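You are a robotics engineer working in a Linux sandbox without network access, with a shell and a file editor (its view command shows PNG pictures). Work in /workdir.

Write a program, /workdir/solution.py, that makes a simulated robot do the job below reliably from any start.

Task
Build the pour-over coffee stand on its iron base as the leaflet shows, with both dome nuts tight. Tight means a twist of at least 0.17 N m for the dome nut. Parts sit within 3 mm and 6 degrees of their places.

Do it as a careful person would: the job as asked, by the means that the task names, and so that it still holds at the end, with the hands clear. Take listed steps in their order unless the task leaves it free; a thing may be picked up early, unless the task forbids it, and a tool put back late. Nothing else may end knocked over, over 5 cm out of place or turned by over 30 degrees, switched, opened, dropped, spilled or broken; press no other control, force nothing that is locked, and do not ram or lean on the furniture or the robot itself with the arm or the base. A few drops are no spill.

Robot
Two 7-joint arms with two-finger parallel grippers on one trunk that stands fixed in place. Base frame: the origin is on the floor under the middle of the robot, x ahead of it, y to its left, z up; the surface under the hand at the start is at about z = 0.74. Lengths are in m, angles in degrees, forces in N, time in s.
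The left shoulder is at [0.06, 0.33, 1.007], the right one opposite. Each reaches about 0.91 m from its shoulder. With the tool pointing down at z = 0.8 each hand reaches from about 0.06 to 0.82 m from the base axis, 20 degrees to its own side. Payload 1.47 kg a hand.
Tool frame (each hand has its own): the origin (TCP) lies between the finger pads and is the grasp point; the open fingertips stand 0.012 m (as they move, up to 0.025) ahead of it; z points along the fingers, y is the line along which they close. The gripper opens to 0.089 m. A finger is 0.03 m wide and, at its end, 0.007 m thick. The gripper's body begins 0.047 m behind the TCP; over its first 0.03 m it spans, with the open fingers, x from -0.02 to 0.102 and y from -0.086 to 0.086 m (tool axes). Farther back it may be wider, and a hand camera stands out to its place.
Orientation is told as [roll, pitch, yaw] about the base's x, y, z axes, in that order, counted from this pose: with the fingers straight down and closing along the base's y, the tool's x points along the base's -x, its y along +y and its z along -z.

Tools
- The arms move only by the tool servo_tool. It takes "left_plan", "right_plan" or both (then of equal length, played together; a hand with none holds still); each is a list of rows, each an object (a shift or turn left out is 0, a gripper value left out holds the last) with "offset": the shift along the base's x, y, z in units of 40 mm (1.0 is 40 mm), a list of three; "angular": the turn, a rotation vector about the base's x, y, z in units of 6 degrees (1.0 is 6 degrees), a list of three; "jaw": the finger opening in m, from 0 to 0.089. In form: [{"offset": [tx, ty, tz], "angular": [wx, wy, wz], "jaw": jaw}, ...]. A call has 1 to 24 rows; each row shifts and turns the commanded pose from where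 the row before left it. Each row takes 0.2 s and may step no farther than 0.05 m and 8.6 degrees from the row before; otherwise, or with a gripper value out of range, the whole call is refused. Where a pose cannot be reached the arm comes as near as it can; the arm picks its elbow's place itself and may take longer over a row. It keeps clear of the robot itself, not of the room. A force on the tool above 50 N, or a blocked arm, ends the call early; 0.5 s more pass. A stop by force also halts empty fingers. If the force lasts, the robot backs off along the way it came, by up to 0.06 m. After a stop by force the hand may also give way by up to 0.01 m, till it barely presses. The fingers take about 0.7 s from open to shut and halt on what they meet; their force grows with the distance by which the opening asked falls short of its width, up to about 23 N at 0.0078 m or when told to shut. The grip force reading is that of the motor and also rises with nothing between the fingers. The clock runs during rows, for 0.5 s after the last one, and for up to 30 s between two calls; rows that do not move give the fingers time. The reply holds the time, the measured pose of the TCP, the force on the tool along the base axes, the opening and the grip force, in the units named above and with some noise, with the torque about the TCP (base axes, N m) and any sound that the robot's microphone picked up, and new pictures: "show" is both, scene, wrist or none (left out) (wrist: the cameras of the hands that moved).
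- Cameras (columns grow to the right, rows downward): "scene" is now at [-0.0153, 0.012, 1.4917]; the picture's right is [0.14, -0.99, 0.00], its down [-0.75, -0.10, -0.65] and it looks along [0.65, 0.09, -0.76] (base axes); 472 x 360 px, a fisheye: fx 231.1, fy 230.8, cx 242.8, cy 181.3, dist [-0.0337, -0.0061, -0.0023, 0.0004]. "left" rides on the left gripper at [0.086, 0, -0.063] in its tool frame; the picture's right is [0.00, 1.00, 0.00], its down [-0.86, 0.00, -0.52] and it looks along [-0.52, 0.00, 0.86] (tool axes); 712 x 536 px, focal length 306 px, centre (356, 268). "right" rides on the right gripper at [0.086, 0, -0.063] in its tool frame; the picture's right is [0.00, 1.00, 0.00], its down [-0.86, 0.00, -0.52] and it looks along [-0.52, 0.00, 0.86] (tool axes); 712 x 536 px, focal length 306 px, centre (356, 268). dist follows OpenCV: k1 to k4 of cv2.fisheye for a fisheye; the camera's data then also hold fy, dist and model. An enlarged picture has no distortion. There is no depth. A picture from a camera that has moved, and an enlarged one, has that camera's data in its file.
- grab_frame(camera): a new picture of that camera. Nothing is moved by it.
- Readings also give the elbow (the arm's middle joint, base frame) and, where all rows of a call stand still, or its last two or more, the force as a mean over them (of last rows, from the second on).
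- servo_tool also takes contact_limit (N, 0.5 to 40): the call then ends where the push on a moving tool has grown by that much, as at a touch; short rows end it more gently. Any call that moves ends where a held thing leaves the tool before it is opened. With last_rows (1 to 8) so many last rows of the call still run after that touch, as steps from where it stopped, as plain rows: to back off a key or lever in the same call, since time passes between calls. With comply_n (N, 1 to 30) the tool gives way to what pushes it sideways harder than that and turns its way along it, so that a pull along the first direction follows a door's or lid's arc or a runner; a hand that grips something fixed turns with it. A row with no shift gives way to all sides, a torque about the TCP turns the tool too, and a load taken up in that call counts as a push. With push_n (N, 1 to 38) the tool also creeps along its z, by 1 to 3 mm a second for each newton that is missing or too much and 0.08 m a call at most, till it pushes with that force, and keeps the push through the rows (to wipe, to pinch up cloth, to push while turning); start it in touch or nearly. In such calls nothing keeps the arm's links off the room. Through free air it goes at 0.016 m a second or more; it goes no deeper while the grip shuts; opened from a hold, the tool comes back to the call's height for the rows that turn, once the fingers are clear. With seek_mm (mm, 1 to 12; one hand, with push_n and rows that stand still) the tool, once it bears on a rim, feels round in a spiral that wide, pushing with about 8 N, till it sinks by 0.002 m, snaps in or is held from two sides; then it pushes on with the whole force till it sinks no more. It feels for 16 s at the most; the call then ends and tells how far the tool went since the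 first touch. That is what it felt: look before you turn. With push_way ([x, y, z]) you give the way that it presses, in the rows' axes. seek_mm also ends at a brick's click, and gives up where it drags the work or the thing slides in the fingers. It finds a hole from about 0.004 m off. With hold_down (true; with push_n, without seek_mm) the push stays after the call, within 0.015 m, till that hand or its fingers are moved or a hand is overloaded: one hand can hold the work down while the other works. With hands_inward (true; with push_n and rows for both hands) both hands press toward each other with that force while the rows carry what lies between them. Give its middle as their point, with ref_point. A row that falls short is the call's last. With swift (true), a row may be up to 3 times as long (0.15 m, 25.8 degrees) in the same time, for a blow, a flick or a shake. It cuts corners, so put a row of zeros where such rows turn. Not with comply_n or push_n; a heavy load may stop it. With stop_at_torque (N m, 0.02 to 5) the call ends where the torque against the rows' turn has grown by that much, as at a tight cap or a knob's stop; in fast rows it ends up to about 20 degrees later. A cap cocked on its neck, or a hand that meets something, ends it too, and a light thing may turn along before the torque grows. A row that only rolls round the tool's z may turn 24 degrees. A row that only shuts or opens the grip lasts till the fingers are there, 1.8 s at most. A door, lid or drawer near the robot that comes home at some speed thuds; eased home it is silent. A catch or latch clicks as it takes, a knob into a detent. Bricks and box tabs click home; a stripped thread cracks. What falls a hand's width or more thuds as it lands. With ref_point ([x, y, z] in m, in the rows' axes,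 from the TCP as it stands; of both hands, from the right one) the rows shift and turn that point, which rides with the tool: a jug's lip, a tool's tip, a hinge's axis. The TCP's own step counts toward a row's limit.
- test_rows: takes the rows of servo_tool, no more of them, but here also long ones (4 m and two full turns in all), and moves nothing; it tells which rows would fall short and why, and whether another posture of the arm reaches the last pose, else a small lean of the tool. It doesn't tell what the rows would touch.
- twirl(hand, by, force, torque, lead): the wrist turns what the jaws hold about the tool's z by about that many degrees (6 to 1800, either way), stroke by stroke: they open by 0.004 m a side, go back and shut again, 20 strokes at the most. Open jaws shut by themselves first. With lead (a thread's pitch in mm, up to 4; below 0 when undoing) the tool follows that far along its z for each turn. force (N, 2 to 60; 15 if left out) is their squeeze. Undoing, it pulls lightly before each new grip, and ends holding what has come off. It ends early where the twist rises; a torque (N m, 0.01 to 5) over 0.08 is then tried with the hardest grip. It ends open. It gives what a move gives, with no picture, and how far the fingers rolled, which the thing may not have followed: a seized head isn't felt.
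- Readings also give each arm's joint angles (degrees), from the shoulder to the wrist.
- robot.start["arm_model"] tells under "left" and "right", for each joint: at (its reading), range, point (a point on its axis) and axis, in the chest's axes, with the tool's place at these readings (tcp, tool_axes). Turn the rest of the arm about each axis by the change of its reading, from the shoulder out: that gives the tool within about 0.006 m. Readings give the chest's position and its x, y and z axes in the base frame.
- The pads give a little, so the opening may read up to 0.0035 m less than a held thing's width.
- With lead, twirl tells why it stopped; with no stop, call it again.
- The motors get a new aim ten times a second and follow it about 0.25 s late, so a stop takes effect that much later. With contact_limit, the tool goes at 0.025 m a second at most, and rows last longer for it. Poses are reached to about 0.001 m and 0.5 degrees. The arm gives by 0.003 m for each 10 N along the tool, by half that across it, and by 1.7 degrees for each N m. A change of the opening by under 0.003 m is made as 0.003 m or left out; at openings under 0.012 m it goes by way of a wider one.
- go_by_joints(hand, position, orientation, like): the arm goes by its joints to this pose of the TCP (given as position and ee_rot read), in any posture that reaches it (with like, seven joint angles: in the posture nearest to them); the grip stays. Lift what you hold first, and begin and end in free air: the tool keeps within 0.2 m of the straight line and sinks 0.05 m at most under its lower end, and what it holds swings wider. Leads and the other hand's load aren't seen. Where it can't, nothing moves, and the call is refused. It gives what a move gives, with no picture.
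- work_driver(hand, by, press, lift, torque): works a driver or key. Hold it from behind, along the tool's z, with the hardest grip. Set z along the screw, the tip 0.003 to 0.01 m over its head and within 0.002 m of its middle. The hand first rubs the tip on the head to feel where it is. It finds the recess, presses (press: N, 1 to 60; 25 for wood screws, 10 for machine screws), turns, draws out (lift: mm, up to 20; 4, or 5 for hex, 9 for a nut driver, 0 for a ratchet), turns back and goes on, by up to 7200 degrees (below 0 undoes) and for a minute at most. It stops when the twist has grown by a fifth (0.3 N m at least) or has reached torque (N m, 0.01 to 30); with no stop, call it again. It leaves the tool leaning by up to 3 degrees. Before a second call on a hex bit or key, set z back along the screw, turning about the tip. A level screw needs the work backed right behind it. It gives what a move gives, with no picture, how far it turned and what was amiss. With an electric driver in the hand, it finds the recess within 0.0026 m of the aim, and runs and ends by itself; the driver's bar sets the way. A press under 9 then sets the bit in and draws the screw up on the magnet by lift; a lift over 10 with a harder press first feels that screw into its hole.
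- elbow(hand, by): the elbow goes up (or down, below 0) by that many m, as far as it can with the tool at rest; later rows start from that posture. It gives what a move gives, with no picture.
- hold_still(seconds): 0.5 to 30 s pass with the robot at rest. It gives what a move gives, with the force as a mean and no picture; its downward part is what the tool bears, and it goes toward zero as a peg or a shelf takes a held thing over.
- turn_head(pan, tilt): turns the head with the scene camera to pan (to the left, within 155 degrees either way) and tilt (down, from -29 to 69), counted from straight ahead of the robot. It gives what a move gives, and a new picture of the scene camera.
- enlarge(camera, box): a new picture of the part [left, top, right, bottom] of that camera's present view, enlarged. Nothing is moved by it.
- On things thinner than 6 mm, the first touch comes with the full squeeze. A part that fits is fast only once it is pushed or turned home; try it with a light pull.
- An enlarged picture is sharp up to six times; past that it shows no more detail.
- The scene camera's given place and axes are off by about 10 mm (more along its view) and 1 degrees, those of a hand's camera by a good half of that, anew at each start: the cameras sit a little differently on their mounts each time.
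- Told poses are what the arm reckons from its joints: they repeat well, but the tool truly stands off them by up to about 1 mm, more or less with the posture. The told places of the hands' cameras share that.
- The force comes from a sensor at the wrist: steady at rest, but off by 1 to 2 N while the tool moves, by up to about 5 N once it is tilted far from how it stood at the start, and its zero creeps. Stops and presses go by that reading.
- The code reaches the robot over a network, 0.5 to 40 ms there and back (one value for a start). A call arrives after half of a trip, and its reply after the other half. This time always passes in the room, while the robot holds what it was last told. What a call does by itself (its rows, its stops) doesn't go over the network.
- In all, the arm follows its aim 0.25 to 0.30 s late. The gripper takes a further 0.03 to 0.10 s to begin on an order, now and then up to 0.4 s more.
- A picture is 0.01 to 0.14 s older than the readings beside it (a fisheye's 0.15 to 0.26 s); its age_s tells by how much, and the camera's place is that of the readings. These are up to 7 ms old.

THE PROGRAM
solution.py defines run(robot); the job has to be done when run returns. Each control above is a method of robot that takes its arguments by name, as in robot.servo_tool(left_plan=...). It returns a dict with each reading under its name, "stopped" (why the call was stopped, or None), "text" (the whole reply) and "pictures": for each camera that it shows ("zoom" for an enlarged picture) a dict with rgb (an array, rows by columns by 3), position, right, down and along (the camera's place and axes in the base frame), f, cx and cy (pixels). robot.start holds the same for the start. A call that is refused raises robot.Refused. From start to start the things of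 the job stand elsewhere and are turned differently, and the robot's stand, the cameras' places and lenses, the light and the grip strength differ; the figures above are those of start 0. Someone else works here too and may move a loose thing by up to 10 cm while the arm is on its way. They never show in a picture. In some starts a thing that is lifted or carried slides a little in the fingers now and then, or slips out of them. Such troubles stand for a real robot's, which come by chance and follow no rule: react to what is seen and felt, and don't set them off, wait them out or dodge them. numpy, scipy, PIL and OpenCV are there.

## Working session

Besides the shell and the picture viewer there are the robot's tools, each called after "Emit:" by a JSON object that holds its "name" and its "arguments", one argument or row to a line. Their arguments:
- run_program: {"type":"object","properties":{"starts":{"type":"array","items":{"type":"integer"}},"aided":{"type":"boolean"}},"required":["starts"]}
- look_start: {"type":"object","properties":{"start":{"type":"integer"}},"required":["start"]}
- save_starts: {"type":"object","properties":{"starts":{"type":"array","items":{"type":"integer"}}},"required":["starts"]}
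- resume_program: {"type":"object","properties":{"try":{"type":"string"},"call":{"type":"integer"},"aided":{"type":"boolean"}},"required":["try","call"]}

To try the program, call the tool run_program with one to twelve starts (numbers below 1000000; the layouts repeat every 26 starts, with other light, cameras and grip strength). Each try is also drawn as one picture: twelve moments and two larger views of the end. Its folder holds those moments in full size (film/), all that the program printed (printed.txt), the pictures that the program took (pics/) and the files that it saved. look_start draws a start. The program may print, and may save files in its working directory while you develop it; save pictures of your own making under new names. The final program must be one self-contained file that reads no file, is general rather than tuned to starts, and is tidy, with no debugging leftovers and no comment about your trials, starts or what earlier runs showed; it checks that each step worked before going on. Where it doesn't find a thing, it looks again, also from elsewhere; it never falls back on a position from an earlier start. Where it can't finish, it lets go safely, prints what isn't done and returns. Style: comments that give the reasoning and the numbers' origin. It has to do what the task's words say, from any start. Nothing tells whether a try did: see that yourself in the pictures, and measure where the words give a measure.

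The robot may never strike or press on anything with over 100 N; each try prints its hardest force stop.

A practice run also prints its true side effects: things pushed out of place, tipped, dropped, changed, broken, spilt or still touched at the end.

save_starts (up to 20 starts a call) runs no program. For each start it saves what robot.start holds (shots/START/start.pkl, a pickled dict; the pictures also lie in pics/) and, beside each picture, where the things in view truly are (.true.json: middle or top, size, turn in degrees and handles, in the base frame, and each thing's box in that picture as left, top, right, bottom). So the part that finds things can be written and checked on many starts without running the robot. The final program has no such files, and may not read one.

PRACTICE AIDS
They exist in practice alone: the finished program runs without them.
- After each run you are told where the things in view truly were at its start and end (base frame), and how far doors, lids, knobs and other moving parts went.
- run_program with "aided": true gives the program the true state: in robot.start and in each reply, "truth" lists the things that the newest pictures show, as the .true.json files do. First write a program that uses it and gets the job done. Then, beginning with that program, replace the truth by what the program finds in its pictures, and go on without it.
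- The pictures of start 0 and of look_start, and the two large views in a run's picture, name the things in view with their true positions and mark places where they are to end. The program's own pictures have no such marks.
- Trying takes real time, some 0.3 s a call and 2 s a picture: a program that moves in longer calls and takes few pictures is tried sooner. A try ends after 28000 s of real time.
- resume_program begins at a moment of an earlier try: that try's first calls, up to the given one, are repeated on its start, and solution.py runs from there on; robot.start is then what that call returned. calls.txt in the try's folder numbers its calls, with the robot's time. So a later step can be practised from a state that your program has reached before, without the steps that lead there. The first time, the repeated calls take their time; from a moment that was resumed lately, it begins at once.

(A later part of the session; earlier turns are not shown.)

```bash
cd /workdir && cat src/a_head.py src/b_shapes.py src/d_arm.py
```

```text
"""Build the pour-over coffee stand: posts, beaker, bridge, dome nuts, dripper, filter.

The parts are found by fitting their outlines to the hand cameras' pictures. A held part is
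measured again in the hand, by the camera that also sees its seat, so that the errors of camera
and arm cancel and a part that slid in the fingers is still set down right. Each step is checked
by feel and in a picture; after a mishap the parts are searched for anew and the step is redone.
Lengths are in m and angles in degrees. A pose is a 4 x 4 matrix in the base frame.
"""
import copy
import dataclasses
import functools
import itertools
import math
from collections import Counter, namedtuple

import cv2
import numpy as np
from scipy import ndimage
from scipy.optimize import least_squares
from scipy.spatial import ConvexHull
from scipy.spatial.transform import Rotation

MM = 0.001


class Trouble(Exception):
    """A step did not work out; the text says what was seen or felt."""


class Lost(Trouble):
    """A part was not found from any side, so trying again is of no use."""


# ---------------------------------------------------------------- poses

def shift(x=0.0, y=0.0, z=0.0):
    pose = np.eye(4)
    pose[:3, 3] = x, y, z
    return pose


def spin(x=0.0, y=0.0, z=0.0):
    """The turn by a rotation vector in degrees."""
    pose = np.eye(4)
    pose[:3, :3] = Rotation.from_rotvec([x, y, z], degrees=True).as_matrix()
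    return pose


def apply(pose, points):
    return np.asarray(points) @ pose[:3, :3].T + pose[:3, 3]


def inverse(pose):
    return np.linalg.inv(pose)


def turn_between(a, b):
    """The rotation vector (base axes, degrees) that takes pose a's axes to pose b's."""
    return Rotation.from_matrix(b[:3, :3] @ a[:3, :3].T).as_rotvec(degrees=True)


def heading(vector):
    return math.degrees(math.atan2(vector[1], vector[0]))


def lean(pose):
    """The angle between the pose's z and the vertical."""
    return math.degrees(math.acos(np.clip(pose[2, 2], -1, 1)))


def apart(a, b):
    """The distance between two poses, seen from above."""
    return float(np.linalg.norm(a[:2, 3] - b[:2, 3]))


def wrap(angle, period=360):
    return (angle + period / 2) % period - period / 2


# ---------------------------------------------------------------- the parts' shapes
# Sizes are in mm, measured on the parts from several calibrated views. A shape is a list of
# convex pieces; its origin lies in the middle of its underside, with z up.
# A cue weighs the relative steps of red, green and blue from outside to inside of an outline;
# relative steps do not depend on the light's brightness or the camera's colour cast.
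BRASS = (1.0, 0.0, -1.0)     # more saturated than the wooden table
GOLD = (1.2, 0.0, -0.4)      # a bright brass rim against dark iron or shadow
DARK = (-0.6, -0.3, 0.0)     # iron and black plastic
WALNUT = (0.0, -0.6, -0.3)   # short of green and blue beside wood, iron and brass alike
GREEN = (-1.5, 1.5, 0.0)     # glaze
GLASS = (-4.0, 3.0, 1.0)     # only a tint, hence the high gain
CORK = (1.0, -1.5, -0.5)     # the beaker's band: redder and darker than glass and table
GLARE = (0.0, 0.0, 0.5)      # flat brass that mirrors a lamp
LIGHT = (0.8, 0.0, 0.0)      # a pale floor or wall inside a dark rim
RED = (3.0, -3.8, 0.8)       # walnut alone, and not the tape or a shadow
GREY = (-1.5, 0.0, 1.5)      # steel mesh, less saturated than the table

# A solid piece hides the outlines of its fellows. A mark is a line drawn on the part; with a
# window, it shows only where it is seen through that opening. Of two cues, either will do.
Piece = namedtuple('Piece', 'corners cues solid window')


def block(half_x, half_y, z0, z1, x=0.0, y=0.0):
    return MM * np.array(list(itertools.product(
        (x - half_x, x + half_x), (y - half_y, y + half_y), {z0, z1})))


def lathe(*profile):
    """The corners of a round body with these (radius, height) pairs."""
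    a = np.linspace(0, 2 * np.pi, 48, endpoint=False)
    return MM * np.vstack([np.c_[r * np.cos(a), r * np.sin(a), np.full(len(a), z)]
                           for r, z in profile])


def rounded(corners, radius):
    """The body, grown all round by the radius."""
    ways = np.array([way for way in itertools.product((-1, 0, 1), repeat=3) if any(way)])
    grown = np.vstack(corners[:, None] + MM * radius * ways / np.linalg.norm(ways, axis=1, keepdims=True))
    return grown[ConvexHull(grown).vertices]


def solid(corners, *cues):
    return Piece(corners, np.resize(cues, (2, 3)) if cues else None, True, None)


def mark(corners, *cues, sign=1, window=None):
    return Piece(corners, sign * np.resize(cues, (2, 3)), False, window)


# The same measures, where the steps need them by name.
SOCKET_X, SOCKET_TOP, PLATE_TOP = 76 * MM, 38 * MM, 14 * MM
POST_WOOD, POST_TOP = 112 * MM, 132 * MM
BEAKER_TOP, BRIDGE_THICK = 92 * MM, 8 * MM

SHAPES = {
    'base': [solid(np.vstack([block(98, 50, 2, 12), block(96.5, 48.5, 0, 14)]), DARK)]
    + [piece for x in (-76, 76) for piece in (
        solid(block(11.35, 11.35, 14, 38, x)),
        mark(block(11.35, 11.35, 38, 38, x), GOLD),
        mark(block(8.35, 8.35, 38, 38, x), GOLD, sign=-1))]
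    + [solid(lathe((33.6, 14), (33.6, 20))), mark(lathe((33.6, 20)), GOLD), mark(lathe((31, 20)), GOLD, sign=-1)],
    'post': [solid(rounded(block(6.8, 6.8, 1.2, 110.8), 1.2), WALNUT, BRASS),
             solid(lathe((3, 112), (3, 129), (2, 132))),
             mark(lathe((3, 112), (3, 129), (2, 132)), BRASS)],
    'beaker': [solid(lathe((29, 0), (30, 2), (30, 92)), GLASS, LIGHT)]
    + [mark(lathe((30.1, z)), CORK, np.negative(CORK)) for z in (56, 78)],
    'bridge': [solid(block(87.9, 10.9, 0.1, 7.9), BRASS, GLARE),
               solid(lathe((34, 0), (35, 1), (35, 7), (34, 8)), BRASS, GLARE)],
    'nut': [solid(lathe((12.2, 0), (12.2, 12.5)), BRASS),
            solid(lathe((10.2, 12.5), (9.4, 15.4), (7.2, 18.4), (3.9, 20.3), (0, 21)), BRASS)],
    # Both cones mirror the table, so their rims and floors are the lines to go by.
    'dripper': [solid(lathe((28.2, 16), (46, 65.4))), solid(lathe((33, 10.5), (33, 13.5))),
                solid(lathe((24.5, 0), (24.5, 10))),
                mark(lathe((45.8, 65.3)), GREEN), mark(lathe((42.5, 66.5)), LIGHT, sign=-1),
                mark(lathe((23.1, 16.2)), LIGHT, window=lathe((42, 66.5)))],
    'filter': [solid(lathe((21.5, 0), (45.8, 64.8))),
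               mark(lathe((43, 58.3), (45.8, 64.8)), DARK, np.negative(GREEN)),
               mark(lathe((41, 58.6)), LIGHT, window=lathe((43, 64.8))),
               mark(lathe((20.5, 2.3)), LIGHT, window=lathe((42, 64.8)))],
    # These are only kept clear of. A neighbour's place and the leaflet begin at x = 0.
    'holder': [solid(block(57, 28, 0, 8)), solid(block(47, 17, 8, 32))],
    'rest': [solid(block(59, 6, 0, 5)), solid(block(6, 24, 0, 14, 59)), solid(block(6, 24, 0, 14, -59))],
    'neighbour': [solid(block(200, 600, 0, 60, 225)), solid(block(200, 600, 0, 160, 360))],
    'leaflet': [solid(np.vstack([block(90, 800, 0, 0, 90), block(1, 800, 280, 280, 90)]))],
}
# A part that has fallen over shows its side, and may lie against any background.
TOPPLED = {
    'post': [solid(SHAPES['post'][0].corners, RED), *SHAPES['post'][1:]],
    'dripper': [solid(piece.corners, GREEN) for piece in SHAPES['dripper'] if piece.solid],
    'filter': [solid(SHAPES['filter'][0].corners, GREY, DARK), SHAPES['filter'][1]],
}
# The cones can also come to rest on their rims.
UPTURNED = {
    'dripper': TOPPLED['dripper'],
    'filter': [TOPPLED['filter'][0], mark(lathe((21.5, 0)), GREY)],
}


def shape_at(kind, pose):
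    if kind in UPTURNED and lean(pose) > 135:
        return UPTURNED[kind]
    return TOPPLED[kind] if kind in TOPPLED and lean(pose) > 45 else SHAPES[kind]


OPEN = 0.089  # the gripper's full opening


def tip_ahead(opening):
    """How far the fingertips stand ahead of the TCP: on their 55 mm links, 12 mm open and 25 mm shut."""
    return math.sqrt(0.055 ** 2 - (opening / 2 - 0.009) ** 2) - 0.030


def finger_blocks(opening, sizes=((16, 7, 0, 16), (16, 13, 16, 42), (19, 24, 42, 55), (20, 41, 55, 85))):
    """Both fingers in the tool frame, from the tip to the knuckle.

    Each block has a half width, a thickness, and how far behind the tip it begins and ends.
    """
    half, tip = opening / 2 / MM, tip_ahead(opening) / MM
    return [block(width, thick / 2, tip - back, tip - front, y=side * (half + thick / 2))
            for side in (-1, 1) for width, thick, front, back in sizes]


def filled(bodies):
    """Points at most 12 mm apart all through the boxes round these bodies."""
    return np.vstack([list(itertools.product(*(np.linspace(a, b, int((b - a) / 0.012) + 2)
                                                for a, b in zip(body.min(0), body.max(0)))))
                      for body in bodies])


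@functools.lru_cache(None)
def hand_points(opening, width):
    """The hand in the tool frame, open and shut on this width, as measured with the other hand's camera."""
    tip = tip_ahead(opening) / MM
    body = filled(finger_blocks(opening) + finger_blocks(width)[::4] + [
        block(11, 55 + 0.37 * opening / MM, tip - 90, tip - 55),            # knuckles
        block(26, 54, -85, -47), block(39, 54, -160, -85),                  # body
        block(13, 18, -121, -77, x=-43),                                    # cable box
        block(25, 9, -125, -85, x=55), block(21, 17, -100, -55, x=91),      # bracket and camera
        block(50, 50, -260, -160)])                                         # wrist
    # The last bend of the arm may stand out to any side.
    return np.vstack([body, lathe((85, -205), (115, -215), (120, -250), (110, -290))])


@functools.lru_cache(None)
def facets(kind):
    """For each solid piece of a shape: its box and the planes of its faces."""
    return [(piece.corners.min(0), piece.corners.max(0),
             np.unique(ConvexHull(piece.corners).equations.round(6), axis=0))
            for piece in SHAPES[kind] if piece.solid]


# ---------------------------------------------------------------- moving

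FINGERS_DOWN = spin(x=180)  # with the camera on the far side, the wrist is mid-way in its range


def hand(x, y, z, yaw=0.0, tilt=0.0, roll=0.0):
    """A tool pose. The camera stands off toward yaw; tilt swings the fingers that way too."""
    return shift(x, y, z) @ spin(z=yaw) @ spin(y=-tilt) @ spin(x=roll) @ FINGERS_DOWN


class Arm:
    """One arm with its gripper and camera."""

    def __init__(self, robot, side):
        self.robot, self.side = robot, side
        self.sign = 1 if side == 'left' else -1
        self.shoulder = np.array([0.06, 0.33 * self.sign, 1.007])
        self.table = 0.74  # the table's height as this arm reckons it; refined in the survey
        self.read(robot.start)
        # Rows count from the last commanded pose, which the arm misses by up to 0.7 mm.
        self.aim = self.pose
        self.eye = self.told_eye = inverse(self.pose) @ told_camera(robot.start['pictures'][side])
        self.last = None

    def read(self, reply):
        self.reply = reply
        self.pose = shift(*reply[f'{self.side}_position'])
        turn = Rotation.from_euler('xyz', reply[f'{self.side}_ee_rot'], degrees=True)
        self.pose[:3, :3] = turn.as_matrix() @ np.diag([-1, 1, -1])
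        self.opening = reply[f'{self.side}_grip_width']

    def spare_reach(self, pose):
        """By how much the wrist is nearer than a stretched arm and farther than a folded one.

        From the arm model: the links span 0.649 m at most, and the wrist's middle lies 0.247 m
        behind the TCP and 0.076 m off the tool's axis, on the side toward the shoulder.
        """
        way = apply(inverse(pose), self.shoulder) + [0, 0, 0.247]
        span = math.hypot(math.hypot(way[0], way[1]) - 0.076, way[2])
        return min(0.649 - span, span - 0.17)

    def leaned(self, pose, spare=4 * MM):
        """The pose, leaned outward just as far as a stretched arm calls for."""
        outward = spin(z=self.bearing(pose))[:3, 1]
        for angle in np.arange(0, 30, 0.5):
            leaning = spin(*-angle * outward) @ pose
            leaning[:3, 3] = pose[:3, 3]
            if self.spare_reach(leaning) >= spare:
                return leaning
        return pose

    def bearing(self, pose):
        return heading(pose[:3, 3] - self.shoulder)

    def line(self, goal, count, start=None):
        """Poses from start to goal, turning the way round that spares the wrist's range."""
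        start = self.aim if start is None else start
        yaw = wrap(heading(goal[:3, 0]) - heading(start[:3, 0]))
        if abs(yaw) > 45:
            now = self.sign * self.reply[f'{self.side}_joint angles'][6]
            then = now + yaw - self.bearing(goal) + self.bearing(start)
            yaw += wrap(then) - then
        rest, poses = turn_between(start, spin(z=-yaw) @ goal), []
        for t in np.arange(1, count + 1) / count:
            pose = spin(z=yaw * t) @ spin(*rest * t) @ start
            pose[:3, 3] = (1 - t) * start[:3, 3] + t * goal[:3, 3]
            poses.append(pose)
        return poses

    def swing(self, pose):
        """Go by the joints, high above the table, to the posture with the elbow on top.

        Left to itself the elbow wanders from move to move, till a joint is at its end.
        """
        bearing = self.bearing(pose)
        # Shoulder, elbow and wrist lie in one upright plane, with the bends half way in their ranges.
        like = [-self.sign * bearing, 20, 0, 90, 0, 60, self.sign * wrap(heading(pose[:3, 0]) - bearing)]
        turn = Rotation.from_matrix(pose[:3, :3] @ np.diag([-1, 1, -1])).as_euler('xyz', degrees=True)
        try:
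            self.read(self.robot.go_by_joints(hand=self.side, position=pose[:3, 3].tolist(),
                                              orientation=turn.tolist(), like=like))
            self.aim = pose if np.linalg.norm((pose - self.pose)[:3, 3]) < 2 * MM else self.pose
        except self.robot.Refused:
            self.go(*map(self.leaned, self.line(pose, 12)))

    def servo(self, rows, **options):
        """Play rows, 24 to a call. Returns why a call was stopped, or None."""
        for first in range(0, len(rows), 24):
            self.read(self.robot.servo_tool(**{f'{self.side}_plan': rows[first:first + 24]}, **options))
            stopped = self.reply['stopped']
            if stopped or 'out of reach' in self.reply['text']:
                self.aim = self.pose  # the robot now counts from where the tool got
            if stopped and 'left the tool' in stopped:
                raise Trouble(f'a part slipped out of the {self.side} hand')
            if stopped:
                return stopped
        return None

    def follow(self, poses, step=0.03, rest=2, jaw=None, **options):
        """Go through the poses in rows of at most step (m) and 8 degrees, then let the arm settle.

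        A row is told in units of 40 mm and 6 degrees.
        """
        rows = []
        for pose in poses:
            way, turn = pose[:3, 3] - self.aim[:3, 3], turn_between(self.aim, pose)
            count = max(1, math.ceil(np.linalg.norm(way) / step - 1e-6), math.ceil(np.linalg.norm(turn) / 8))
            rows += [{'offset': (way / count / 0.04).tolist(), 'angular': (turn / count / 6).tolist()}] * count
            self.aim = pose
        rows += [{'offset': [0, 0, 0]}] * rest
        if jaw is not None:
            rows[0] = {**rows[0], 'jaw': jaw}
        return self.servo(rows, **options)

    def go(self, *poses, rest=2, **options):
        """A move through free air, which has to arrive."""
        for _ in range(2):
            stopped = self.follow(poses, rest=rest, **options)
            short = np.linalg.norm(self.pose[:3, 3] - poses[-1][:3, 3])
            if stopped:
                raise Trouble(f'the {self.side} arm was {stopped}')
            # The arm sags by up to 2.5 mm, and without rows of rest it is still on its way.
            if short < (3 if rest else 6) * MM and apart(self.aim, poses[-1]) < MM:
                return
            self.aim, poses = self.pose, poses[-1:]
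        if short > 3 * MM:
            raise Trouble(f'the {self.side} arm ended {short / MM:.0f} mm from its aim')

    def rise(self, height, **options):
        self.go(shift(z=height) @ self.aim, **options)

    def feel(self, goal, step, limit=5):
        """Go to the goal, but stop at a touch. Returns whether there was one.

        The motors follow 0.25 s late, so the hand runs on for about one step after a touch.
        """
        start = self.aim
        stopped = self.follow([goal], step, rest=1, contact_limit=limit)
        if stopped and "row's line" in stopped:
            # The rows now count from the point on their line that the tool got to.
            way = (goal - start)[:3, 3]
            share = (self.pose - start)[:3, 3] @ way / (way @ way)
            self.aim = spin(*share * turn_between(start, goal)) @ start
            self.aim[:3, 3] = start[:3, 3] + share * way
        return bool(stopped)

    def twirl(self, **options):
        """Turn the held nut. Returns why that ended, or None."""
        self.read(self.robot.twirl(hand=self.side, **options))
        self.aim = self.pose
        return self.reply['stopped']

    def settle(self):
        self.servo([{'offset': [0, 0, 0]}])

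    def set_jaw(self, opening):
        self.servo([{'jaw': float(opening)}, {'offset': [0, 0, 0]}])

    def look(self, at=None):
        """A picture of the hand's camera; given points, an enlargement of them in the last one."""
        if at is None:
            picture = self.robot.grab_frame(camera=self.side)['pictures'][self.side]
        else:
            uv, size = self.last.project(at), self.last.size
            low, high = uv.min(0) - 8, uv.max(0) + 8
            # Past six times, an enlargement shows no more detail.
            half = size / 2 * np.clip(((high - low) / size).max(), 1 / 6, 1)
            middle = np.clip((low + high) / 2, half, size - half)
            box = np.r_[middle - half, middle + half].round().astype(int).tolist()
            picture = self.robot.enlarge(camera=self.side, box=box)['pictures']['zoom']
        # The picture's data tell the tool's turn more finely than a reply does. The position stays
        # the reply's: the two differ by up to 1 mm, and it is the reply's that the rows go by.
        tool = told_camera(picture) @ inverse(self.told_eye)
        tool[:3, 3] = self.pose[:3, 3]
        self.pose = tool
        view = View(picture, tool, self.eye, self.opening)
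        self.last = view if at is None else self.last
        return view
```

```bash
cd /workdir && cat src/c_vision.py src/e_find.py
```

```text
# ---------------------------------------------------------------- seeing

def told_camera(picture):
    pose = shift(*picture['position'])
    axes = np.column_stack([picture['right'], picture['down'], picture['along']])
    pose[:3, :3] = Rotation.from_matrix(axes).as_matrix()
    return pose


class View:
    """A picture with its camera; eye is the camera's pose in the tool frame."""

    def __init__(self, picture, tool, eye, opening):
        self.f, self.centre = picture['f'], np.array([picture['cx'], picture['cy']])
        self.rgb, self.tool, self.opening = picture['rgb'], tool, opening
        self.size = np.array(self.rgb.shape[1::-1])
        # The offset keeps the grain of near-black pixels from counting as large relative steps.
        self.colour = cv2.GaussianBlur(self.rgb.astype(np.float32) + 12, (0, 0), 0.7)
        self.mount(eye)

    def mount(self, eye):
        """Place the camera, and mark as free the pixels that the hand itself does not fill."""
        self.pose = self.tool @ eye
        self.free = np.ones(self.rgb.shape[:2], np.uint8)
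        self.free[max(0, int(self.centre[1] + 0.66 * self.f)):] = 0  # the camera's own housing
        self.free = self.hiding([apply(self.tool, b) for b in finger_blocks(self.opening)]).free

    def local(self, points):
        return (points - self.pose[:3, 3]) @ self.pose[:3, :3]

    def project(self, points):
        p = self.local(points)
        return self.centre + self.f * p[..., :2] / np.maximum(p[..., 2:], 0.005)

    def scale(self, points):
        """Pixels per metre at these points."""
        return self.f / np.maximum(self.local(points)[..., 2], 0.005)

    def hull(self, corners):
        """The corners on a convex piece's outline, in order, and their pixels."""
        uv = self.project(corners).astype(np.float32)
        order = cv2.convexHull(uv, returnPoints=False).ravel()
        return corners[order], uv[order]

    def hiding(self, bodies):
        """This view with these convex bodies, and 2 pixels round them, no longer counted as free."""
        view, hidden = copy.copy(self), np.zeros_like(self.free)
        for corners in bodies:
            if self.local(corners)[:, 2].max() > 0.02:
                cv2.fillConvexPoly(hidden, np.int32(self.hull(corners)[1]), 1)
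        view.free = self.free & (1 - cv2.dilate(hidden, np.ones((5, 5), np.uint8)))
        return view


def watching(views, points):
    """The five views that show most of these points, the nearest first."""
    shown = {view: is_free(view.free, view.project(points[None])).mean() for view in views}
    ranked = sorted(views, key=lambda view: np.linalg.norm(view.pose[:2, 3] - points.mean(0)[:2]) - 0.3 * shown[view])
    return [view for view in ranked if shown[view] > 0.3][:5]


def sample(image, uv, border=cv2.BORDER_REPLICATE):
    """The image at a 2-D grid of pixel positions; a pixel's middle lies at +0.5."""
    return cv2.remap(image, np.float32(uv - 0.5), None, cv2.INTER_LINEAR, borderMode=border)


def is_free(mask, uv):
    return sample(mask, uv, cv2.BORDER_CONSTANT) > 0


def outside(polygon, points):
    """How far 2-D points lie beyond the sides of a convex polygon; below 0 inside it."""
    out = (np.roll(polygon, -1, 0) - polygon)[:, ::-1] * [1, -1]
    out = out / (np.linalg.norm(out, axis=1, keepdims=True) + 1e-9)
    return (points @ out.T - (polygon * out).sum(1)).max(1)


Outline = namedtuple('Outline', 'points normals cues')


def outline(shape, pose, view, mask, spacing):
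    """Points on the shape's visible outlines, with outward normals in the picture and cues."""
    hulls = [view.hull(apply(pose, piece.corners)) for piece in shape]
    found = []
    for piece, (corners, uv) in zip(shape, hulls):
        if piece.cues is None or len(uv) < 3 or view.local(corners)[:, 2].min() < 0.02:
            continue
        sides, edges = np.roll(corners, -1, 0) - corners, np.roll(uv, -1, 0) - uv
        lengths = np.linalg.norm(edges, axis=1) + 1e-9
        ends = np.cumsum(lengths)
        at = np.arange(0.5, ends[-1] / spacing) * spacing
        k = np.searchsorted(ends, at)
        points = corners[k] + sides[k] * (1 - (ends[k] - at) / lengths[k])[:, None]
        normals = edges[k, ::-1] * [1, -1] / lengths[k, None]
        if not len(points):
            continue
        pixels = view.project(points)
        keep = is_free(mask, pixels[None])[0]
        for other, (_, rim) in zip(shape, hulls):
            if piece.solid and other.solid and other is not piece:
                keep &= outside(rim, pixels) > 1
        if piece.window is not None:
            keep &= outside(view.hull(apply(pose, piece.window))[1], pixels) < 0
        found.append((points[keep], normals[keep], np.tile(piece.cues, (keep.sum(), 1, 1))))
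    found = found or [(np.zeros((0, 3)), np.zeros((0, 2)), np.zeros((0, 2, 3)))]
    return Outline(*map(np.vstack, zip(*found)))


EDGE = 0.08  # the least cue step that counts as an edge: above the grain and the wood's pattern


def clearest(changes, cues):
    """For each point's row of colour changes: the step in the better of the point's two cues."""
    return np.maximum(*(changes @ np.float32(cues[:, k, :, None]) for k in (0, 1)))[..., 0]


def nearest_edges(view, line, span):
    """For each outline point: how many pixels out along its normal the best edge lies."""
    steps = np.arange(-14, 15) / 12
    uv = view.project(line.points)[:, None] + line.normals[:, None] * (span[:, None] * steps)[..., None]
    colour = sample(view.colour, uv)
    change = (colour[:, :-4] - colour[:, 4:]) / colour.mean(1, keepdims=True)
    strength = clearest(change, line.cues)
    # The step is taken over a third of the span; a short span sees only part of a soft edge.
    strength *= np.maximum(1, 6 / span)[:, None]
    peak = np.zeros(strength.shape, bool)
    peak[:, 1:-1] = (strength[:, 1:-1] >= strength[:, :-2]) & (strength[:, 1:-1] > strength[:, 2:])
    merit = np.sqrt(np.maximum(strength, 0)) * peak * (1 - 0.5 * steps[2:-2] ** 2)
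    k, n = np.clip(merit.argmax(1), 1, 23), np.arange(len(span))
    before, best, after = strength[n, k - 1], strength[n, k], strength[n, k + 1]
    fraction = 0.5 * (after - before) / np.maximum(2 * best - before - after, 1e-6)
    return (k - 12 + np.clip(fraction, -1, 1)) / 12 * span, peak[n, k] & (best > EDGE)


Fit = namedtuple('Fit', 'pose support count')

# How far (mm) along and by how much (degrees) about x, y and z a fit may leave its first guess.
ON_TABLE = (20, 20, 1, 0.01, 0.01, 10)
UPRIGHT = (20, 20, 20, 0.01, 0.01, 10)
LOOSE = (20, 20, 20, 15, 15, 15)


def fit(shape, guess, views, freedom=ON_TABLE, spans=(3, 2, 1.2, 0.7, 0.5), frame=None):
    """Move the shape till its outlines lie on the pictures' edges.

    Each round looks for edges within a span (mm) of the outlines and solves for the pose by
    reweighted least squares. The freedom counts in the frame, or else in the base's axes.
    support is the share of the visible points that end on an edge. Wood grain, shadows and
    neighbours lend a wrong pose about a third; a right one has a half at least, mostly over 0.7.
    """
    prior = np.diag(1 / (np.array(freedom) * np.repeat([MM, math.radians(1)], 3)) ** 2)
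    frame = shift(*guess[:3, 3]) if frame is None else frame
    pose, riding, support, count = frame, inverse(frame) @ guess, 0.0, 0
    for span in spans:
        rows = []
        for view in views:
            spacing = np.clip(2 * MM * view.scale(guess[:3, 3]), 2.5, 6)
            line = outline(shape, pose @ riding, view, view.free, spacing)
            if not len(line.points):
                continue
            scale = view.scale(line.points)
            reach = np.maximum(span * MM * scale, 2.0)
            offset, seen = nearest_edges(view, line, reach)
            # The normal's direction in space: moving a point along it moves its pixel outward.
            p = view.local(line.points)
            way = np.c_[line.normals, -(line.normals * p[:, :2]).sum(1) / p[:, 2]] * scale[:, None]
            way = way @ view.pose[:3, :3].T @ pose[:3, :3]
            lever = np.cross(apply(inverse(pose), line.points), way)
            # An edge is found to 0.7 pixels, and the shapes are true to 0.2 mm.
            rows.append((np.c_[way, lever], offset, seen, reach, np.hypot(0.7, 0.2 * MM * scale)))
        if not rows:
            return Fit(guess, 0.0, 0)
        slope, offset, seen, reach, noise = map(np.concatenate, zip(*rows))
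        gone = inverse(frame) @ pose
        gone = np.r_[gone[:3, 3], Rotation.from_matrix(gone[:3, :3]).as_rotvec()]
        step = np.zeros(6)
        for width in (0.8, 0.5, 0.3, 0.2, 0.2):
            miss = (offset - slope @ step) / np.maximum(width * reach, noise)
            # Neighbouring points share their errors, so ten of them count as one.
            weight = seen / (1 + miss ** 2) ** 2 / noise ** 2 / 10
            step = np.linalg.solve(slope.T * weight @ slope + prior,
                                   slope.T * weight @ offset - prior @ gone)
        pose = pose @ shift(*step[:3]) @ spin(*np.degrees(step[3:]))
        support, count = np.mean(seen & (abs(offset - slope @ step) < 1.5 * noise)), len(seen)
    return Fit(pose @ riding, float(support), count)


def scan(shape, guesses, views, radius, step, axes=np.eye(3)[:2]):
    """Slide each guess over a grid along two axes; give (score, pose), the best guess first."""
    line = np.arange(-radius, radius + step / 2, step)
    grid = np.array(list(itertools.product(line, line))) @ axes
    totals = np.zeros((len(guesses), 2, len(grid)))
    for view in views:
        gap = max(1.0, step * view.scale(guesses[0][:3, 3]))
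        if gap > 40:  # the guess lies next to the lens or behind it
            continue
        image = np.log(cv2.GaussianBlur(view.colour, (0, 0), 0.4 * gap))
        everywhere = np.ones_like(view.free)
        for total, guess in zip(totals, guesses):
            points, normals, cues = outline(shape, guess, view, everywhere, 3 * gap)
            if len(points):
                uv = view.project(points[:, None] + grid)
                out = gap * normals[:, None]
                edge = clearest(sample(image, uv - out) - sample(image, uv + out), cues)
                free = is_free(view.free, uv)
                total += (np.clip(edge / (5 * EDGE), -1, 1) * free).sum(0), 0.8 * free.sum(0) + 0.2 * len(uv)
    scores = totals[:, 0] / (totals[:, 1] + 12)  # a handful of points proves little
    best = [(s.max(), shift(*grid[s.argmax()]) @ guess) for s, guess in zip(scores, guesses)]
    return sorted(best, key=lambda pair: -pair[0])


CELL = 3 * MM  # about three pixels of a survey picture


def level_map(views, heights, area):
    """The area (x0, x1, y0, y1) from above: x, y and the log colour against the table's.

    The views are laid onto level planes at the given heights. They agree only about things that
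    really are at those heights, so their median drops what merely lines up in one picture.
    """
    x, y = np.meshgrid(np.arange(area[0], area[1], CELL), np.arange(area[2], area[3], CELL), indexing='ij')
    layers = []
    for view, z in itertools.product(views, heights):
        uv = view.project(np.dstack([x, y, np.full(x.shape, z)]))
        layer, free = np.log(sample(view.colour, uv)), is_free(view.free, uv)
        if free.any():
            layers.append(np.ma.array(layer - np.median(layer[free], axis=0), mask=np.dstack([~free] * 3)))
    colour = np.ma.median(np.ma.stack(layers), axis=0).filled(0) if layers else np.zeros(x.shape + (3,))
    return x, y, colour


def blobs(views, cue, heights, size, area):
    """Places in the area where a patch of this size stands out in the cue, the clearest first."""
    x, y, colour = level_map(views, heights, area)
    contrast = (ndimage.gaussian_filter(colour @ cue, 0.25 * size / CELL, mode='constant')
                - ndimage.gaussian_filter(colour @ cue, 0.8 * size / CELL, mode='constant'))
    peaks = np.flatnonzero(contrast == ndimage.maximum_filter(contrast, int(size / CELL) | 1))
    peaks = peaks[np.argsort(-contrast.flat[peaks])]
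    return list(zip(x.flat[peaks], y.flat[peaks]))


def calibrate(views):
    """The camera's true place on its mount, from views of the same things from several sides.

    Two rays to one feature meet only if the mount is right. Returns the correction, or None if
    too few features agree.
    """
    sift, features = cv2.SIFT_create(2000, contrastThreshold=0.015), []
    for view in views:
        keys, words = sift.detectAndCompute(cv2.cvtColor(view.rgb, cv2.COLOR_RGB2GRAY), view.free)
        if len(keys) > 10:
            # OpenCV's SIFT reports positions a quarter pixel short of this picture convention.
            uv = (np.array([key.pt for key in keys]) + 0.25 - view.centre) / view.f
            rays = np.c_[uv, np.ones(len(uv))]
            features.append((view.pose, rays / np.linalg.norm(rays, axis=1, keepdims=True),
                             np.sqrt(words / words.sum(1, keepdims=True))))
    pairs = [(told_a, rays_a[best.queryIdx], told_b, rays_b[best.trainIdx])
             for (told_a, rays_a, words_a), (told_b, rays_b, words_b) in itertools.combinations(features, 2)
             for best, second in cv2.BFMatcher().knnMatch(words_a, words_b, k=2)
             if best.distance < 0.75 * second.distance]
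    if len(pairs) < 100:
        return None
    told_a, rays_a, told_b, rays_b = map(np.array, zip(*pairs))

    def mount(x):
        return shift(*x[:3] * MM) @ spin(*x[3:])

    def meet(x):
        """By how many pixels the rays of each pair miss, and how far away they pass."""
        a, b = told_a @ mount(x), told_b @ mount(x)
        u, v = np.einsum('nij,nj->ni', a[:, :3, :3], rays_a), np.einsum('nij,nj->ni', b[:, :3, :3], rays_b)
        base, across = b[:, :3, 3] - a[:, :3, 3], np.cross(u, v)
        sine = np.linalg.norm(across, axis=1) + 1e-9
        far = np.array([(np.cross(base, ray) * across).sum(1) / sine ** 2 for ray in (v, u)])
        return (base * across).sum(1) / sine / np.hypot(*far) * views[0].f, far

    # A mount that is off by 10 mm and a degree lets rays miss by 15 pixels; then the gate narrows.
    x = np.zeros(6)
    for gate, soft in ((15, 3), (4, 0.5), (1.5, 0.3)):
        miss, far = meet(x)
        keep = (abs(miss) < gate) & (far.min(0) > 0.1) & (far.max(0) < 0.8)
        if keep.sum() < 80:
            return None
        x = least_squares(lambda x: meet(x)[0][keep], x, loss='cauchy', f_scale=soft).x
    return mount(x)


# ---------------------------------------------------------------- finding the parts

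class Thing:
    """A part and where it was last seen."""

    def __init__(self, kind, pose):
        self.kind, self.pose = kind, pose

    @property
    def shape(self):
        return shape_at(self.kind, self.pose)

    def bodies(self, pose=None):
        pose = self.pose if pose is None else pose
        return [apply(pose, piece.corners) for piece in self.shape if piece.solid]

    def corners(self, pose=None):
        return np.vstack(self.bodies(pose))

    def gap(self, points, least=20 * MM):
        """The distance from the points to the part, if under least; below 0 inside it."""
        points = apply(inverse(self.pose), points)
        for low, high, planes in facets(self.kind):
            near = points[((points > low - least) & (points < high + least)).all(1)]
            least = (near @ planes[:, :3].T + planes[:, 3]).max(1).min(initial=least)
        return least

    def covers(self, place):
        """Whether the place (x, y) lies within the part's outline, seen from above."""
        return any(outside(cv2.convexHull(np.float32(body[:, :2]))[:, 0], np.array([place]))[0] < 5 * MM
                   for body in self.bodies())


# For each kind, in the order of the search: how many there are, the foot's height over the table
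# where it is laid out, the cue, heights (mm) and size of the patch that gives it away, how far
# that patch may lie from its middle, the turn after which it looks the same, the least support
# that a true sighting has, and its lean when it lies on its side (the flat ones don't).
Kind = namedtuple('Kind', 'count foot cue heights size slack period support lying')
KINDS = {
    'base': Kind(1, 0, DARK, (14,), 170 * MM, 60 * MM, 180, 0.55, None),
    'dripper': Kind(1, 0, GREEN, (62,), 80 * MM, 24 * MM, 0, 0.5, 76),
    'filter': Kind(1, 0, DARK, (60,), 80 * MM, 24 * MM, 0, 0.45, 69.5),
    'bridge': Kind(1, 14 * MM, BRASS, (20,), 70 * MM, 50 * MM, 180, 0.5, None),
    'post': Kind(2, 8 * MM, WALNUT, (60, 85, 110), 22 * MM, 6 * MM, 90, 0.45, 90),
    'beaker': Kind(1, 0, GLASS, (5, 30), 55 * MM, 36 * MM, 0, 0.45, 90),
    'nut': Kind(2, 0, BRASS, (12,), 24 * MM, 10 * MM, 0, 0.6, None),
}
TABLE_AREA = (0.26, 0.88, -0.42, 0.48)  # as far as the hands reach
TABLE_FRONT = 0.33  # a little inside the table's front edge


def sightings(kind, views, table, area, others):
    """Fits of upright things of this kind in the area, apart from the others; the surest first."""
    facts, shape, found = KINDS[kind], SHAPES[kind], []
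    yaws = np.arange(0, facts.period, 15 if kind == 'post' else 6) if facts.period else [0]
    seeds = blobs(views, facts.cue, table + MM * np.array(facts.heights), facts.size, area)
    seeds = [seed for seed in seeds if not any(other.covers(seed) for other in others)]
    for x, y in seeds[:4 if facts.period == 180 else 8]:
        guesses = [shift(x, y, table + facts.foot) @ spin(z=yaw) for yaw in yaws]
        near = watching(views, guesses[0][None, :3, 3])
        if near:
            _, pose = scan(shape, guesses, near, facts.slack, max(2 * MM, facts.slack / 14))[0]
            found.append(fit(shape, pose, near, spans=(4, 3, 2, 1.2, 0.7, 0.5)))
    distinct, taken = [], list(others)
    for seen in sorted(found, key=lambda seen: -seen.support):
        if seen.count > 25 and not any(other.covers(seen.pose[:2, 3]) for other in taken):
            distinct.append(seen)
            taken.append(Thing(kind, seen.pose))
    return distinct


def own_area(views, table, base):
    """This job's part of the table: from the base out to the tape, the table's edge and the leaflet.

    Parts of other jobs lie beyond them, and one of these looks just like a dome nut.
    """
    x, y, colour = level_map(views, [table], TABLE_AREA)
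    # Yellow tape and grey paper differ from the wood in saturation, each all along a line.
    foreign, (base_x, base_y) = abs(colour @ BRASS) > 0.15, base.pose[:2, 3]
    sides = y[0, foreign.mean(0) > 0.75]
    backs = x[foreign[:, abs(y[0] - base_y) < 0.1].mean(1) > 0.6, 0]
    return (TABLE_AREA[0], min(backs[backs > base_x + 0.1], default=TABLE_AREA[1]),
            max(sides[sides < base_y - 0.1], default=TABLE_AREA[2]),
            min(sides[sides > base_y + 0.1], default=TABLE_AREA[3]))


def middle(kind):
    """From a part's origin to half way up its axis."""
    return shift(z=Thing(kind, shift()).corners()[:, 2].max() / 2)


def lying(kind, step, propped=0):
    """The part's poses on its side, with its middle over the origin, for headings this far apart."""
    if KINDS[kind].lying is None:
        return []
    pose = spin(y=KINDS[kind].lying - propped) @ inverse(middle(kind))
    return [shift(z=-Thing(kind, pose).corners()[:, 2].min()) @ spin(z=yaw) @ pose for yaw in range(0, 360, step)]


def likely_poses(part, views, table, area):
    """Slide the part over the area tile by tile, in each way that it can rest.

    It may be on the table or on the base's plate and ring (20 mm), or propped from one to the other.
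    """
    period, tile, found = KINDS[part.kind].period, 0.12, []
    standing = [spin(z=heading(part.pose[:3, 0]) + yaw) for yaw in np.arange(-period / 2, period / 2 + 1, 15)]
    upturned = [middle(part.kind) @ spin(x=180) @ inverse(middle(part.kind))] * (part.kind in UPTURNED)
    for x, y in itertools.product(*(np.arange(low, high, tile) + tile / 2 for low, high in (area[:2], area[2:]))):
        near = watching(views, filled([block(45, 45, 0, 0)]) + [x, y, table])
        for poses in filter(None, (standing, lying(part.kind, 10), lying(part.kind, 10, 22), upturned)):
            guesses = [shift(x, y, table + z) @ pose for z in (2 * MM, 20 * MM) for pose in poses]
            step = (3 if part.kind == 'nut' else 5) * MM
            found += scan(shape_at(part.kind, poses[0]), guesses, near, tile / 2, step)[:2]
    return [pose for _, pose in sorted(found, key=lambda pair: -pair[0])[:40]]


def try_pose(kind, guess, views, first_views):
    """(merit, pose) for a part that rests about like the guess, perhaps aslant on something.

    What the first survey shows at that pose too is not the part, but a look-alike.
    """
    shape, half, corners = shape_at(kind, guess), middle(kind), Thing(kind, guess).corners()
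    near = watching(views, corners)
    guesses = [shift(z=z * MM) @ guess @ half @ spin(x, y) @ inverse(half)
               for x, y, z in itertools.product((-7, 0, 7), (-12, 0, 12), (-10, 0, 10))]
    _, pose = scan(shape, guesses, near, 12 * MM, 3 * MM)[0]
    seen = fit(shape, pose, near, LOOSE, (5, 4, 3, 2, 1.2, 0.7, 0.5), shift(*(pose @ half)[:3, 3]))
    if lean(seen.pose) < 25:
        level = shift(*(seen.pose @ half)[:3, 3]) @ spin(z=heading(seen.pose[:3, 0])) @ inverse(half)
        level = fit(shape, level, near, UPRIGHT)
        # A nut is too small and round to show a lean.
        seen = level if kind == 'nut' or level.support > seen.support - 0.08 else seen
    before = fit(shape, seen.pose, watching(first_views, corners), (1,) * 6, (1.2, 0.7, 0.5))
    # One full view gives about a point for each millimetre of the part's length.
    few = 0.6 * np.ptp(corners, axis=0).max() / MM
    now, then = (found.support * found.count / (found.count + few) for found in (seen, before))
    return now - then / 2, seen.pose


def search(part, hints, views, first_views, table, area):
    """(merit, pose) for a part that was moved or has fallen: near one of the hints, or anywhere."""
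    def best(guesses):
        return max((try_pose(part.kind, guess, views, first_views) for guess in guesses), key=lambda pair: pair[0])

    _, pose = best(hints + likely_poses(part, views, table, area))
    # On their sides, the post's wood and the beaker's glass look the same end for end.
    length = {'post': POST_WOOD, 'beaker': BEAKER_TOP}.get(part.kind)
    return best([pose] + ([pose @ shift(z=length) @ spin(y=180)] if length and lean(pose) > 45 else []))


# Where the left hand looks from (x, y, z, yaw, tilt); the right one mirrors it. The turns about
# two axes make the camera's place on the hand measurable, and together the views cover the table.
SURVEY = ((0.52, 0.08, 1.00, -180, 0), (0.62, 0.22, 0.98, -165, 0), (0.62, 0.06, 0.98, -90, 0),
          (0.62, 0.16, 0.98, 0, 0), (0.73, 0.02, 0.98, 0, 35), (0.72, 0.22, 0.98, 0, 35),
          (0.52, 0.14, 1.02, 0, 25))
PARK = (0.32, 0.62, 1.05, 45, 0)  # beyond the other hand's reach
# If something is not found, the hands look again from places that are shifted by this much.
NUDGES = ((0, 0, 0), (-0.07, 0.06, 0.04), (-0.12, -0.04, 0.02))


def station(arm, place, nudge=NUDGES[0]):
    x, y, z = np.add(place[:3], nudge)
    return hand(x, arm.sign * y, z, arm.sign * place[3], place[4])


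def refine_mount(arm, views):
    """Shift the camera's place so that the finger pads appear where they are."""
    shape = [solid(corners, DARK) for corners in finger_blocks(arm.opening, ((14.3, 1.5, 1.2, 38),))]
    shape += [solid(corners) for corners in finger_blocks(arm.opening + 3 * MM, ((18, 30, -1, 90),))]
    offsets = []
    for view in views:
        bare = copy.copy(view)
        bare.free = np.ones_like(view.free)
        seen = fit(shape, view.tool, [bare], (2, 2, 2, 0.01, 0.01, 0.01), spans=(2, 1.2, 0.8))
        if seen.support > 0.5:
            offsets.append(view.pose[:3, :3].T @ (view.tool - seen.pose)[:3, 3])
    if len(offsets) >= 3:
        arm.eye = arm.eye @ shift(*np.median(offsets, axis=0))


def survey(arm, nudge):
    """Look the table over, and calibrate the hand's camera from the pictures."""
    views = []
    for place in SURVEY:
        arm.swing(station(arm, place, nudge))
        arm.settle()
        views.append(arm.look())
    arm.swing(station(arm, PARK))
    correction = calibrate(views)
    if correction is None:
        raise Trouble(f'the {arm.side} camera shows too little to be calibrated')
    arm.eye = arm.eye @ correction
    for view in views:
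        view.mount(arm.eye)
    refine_mount(arm, views)
    for view in views:
        view.mount(arm.eye)
    return views
```

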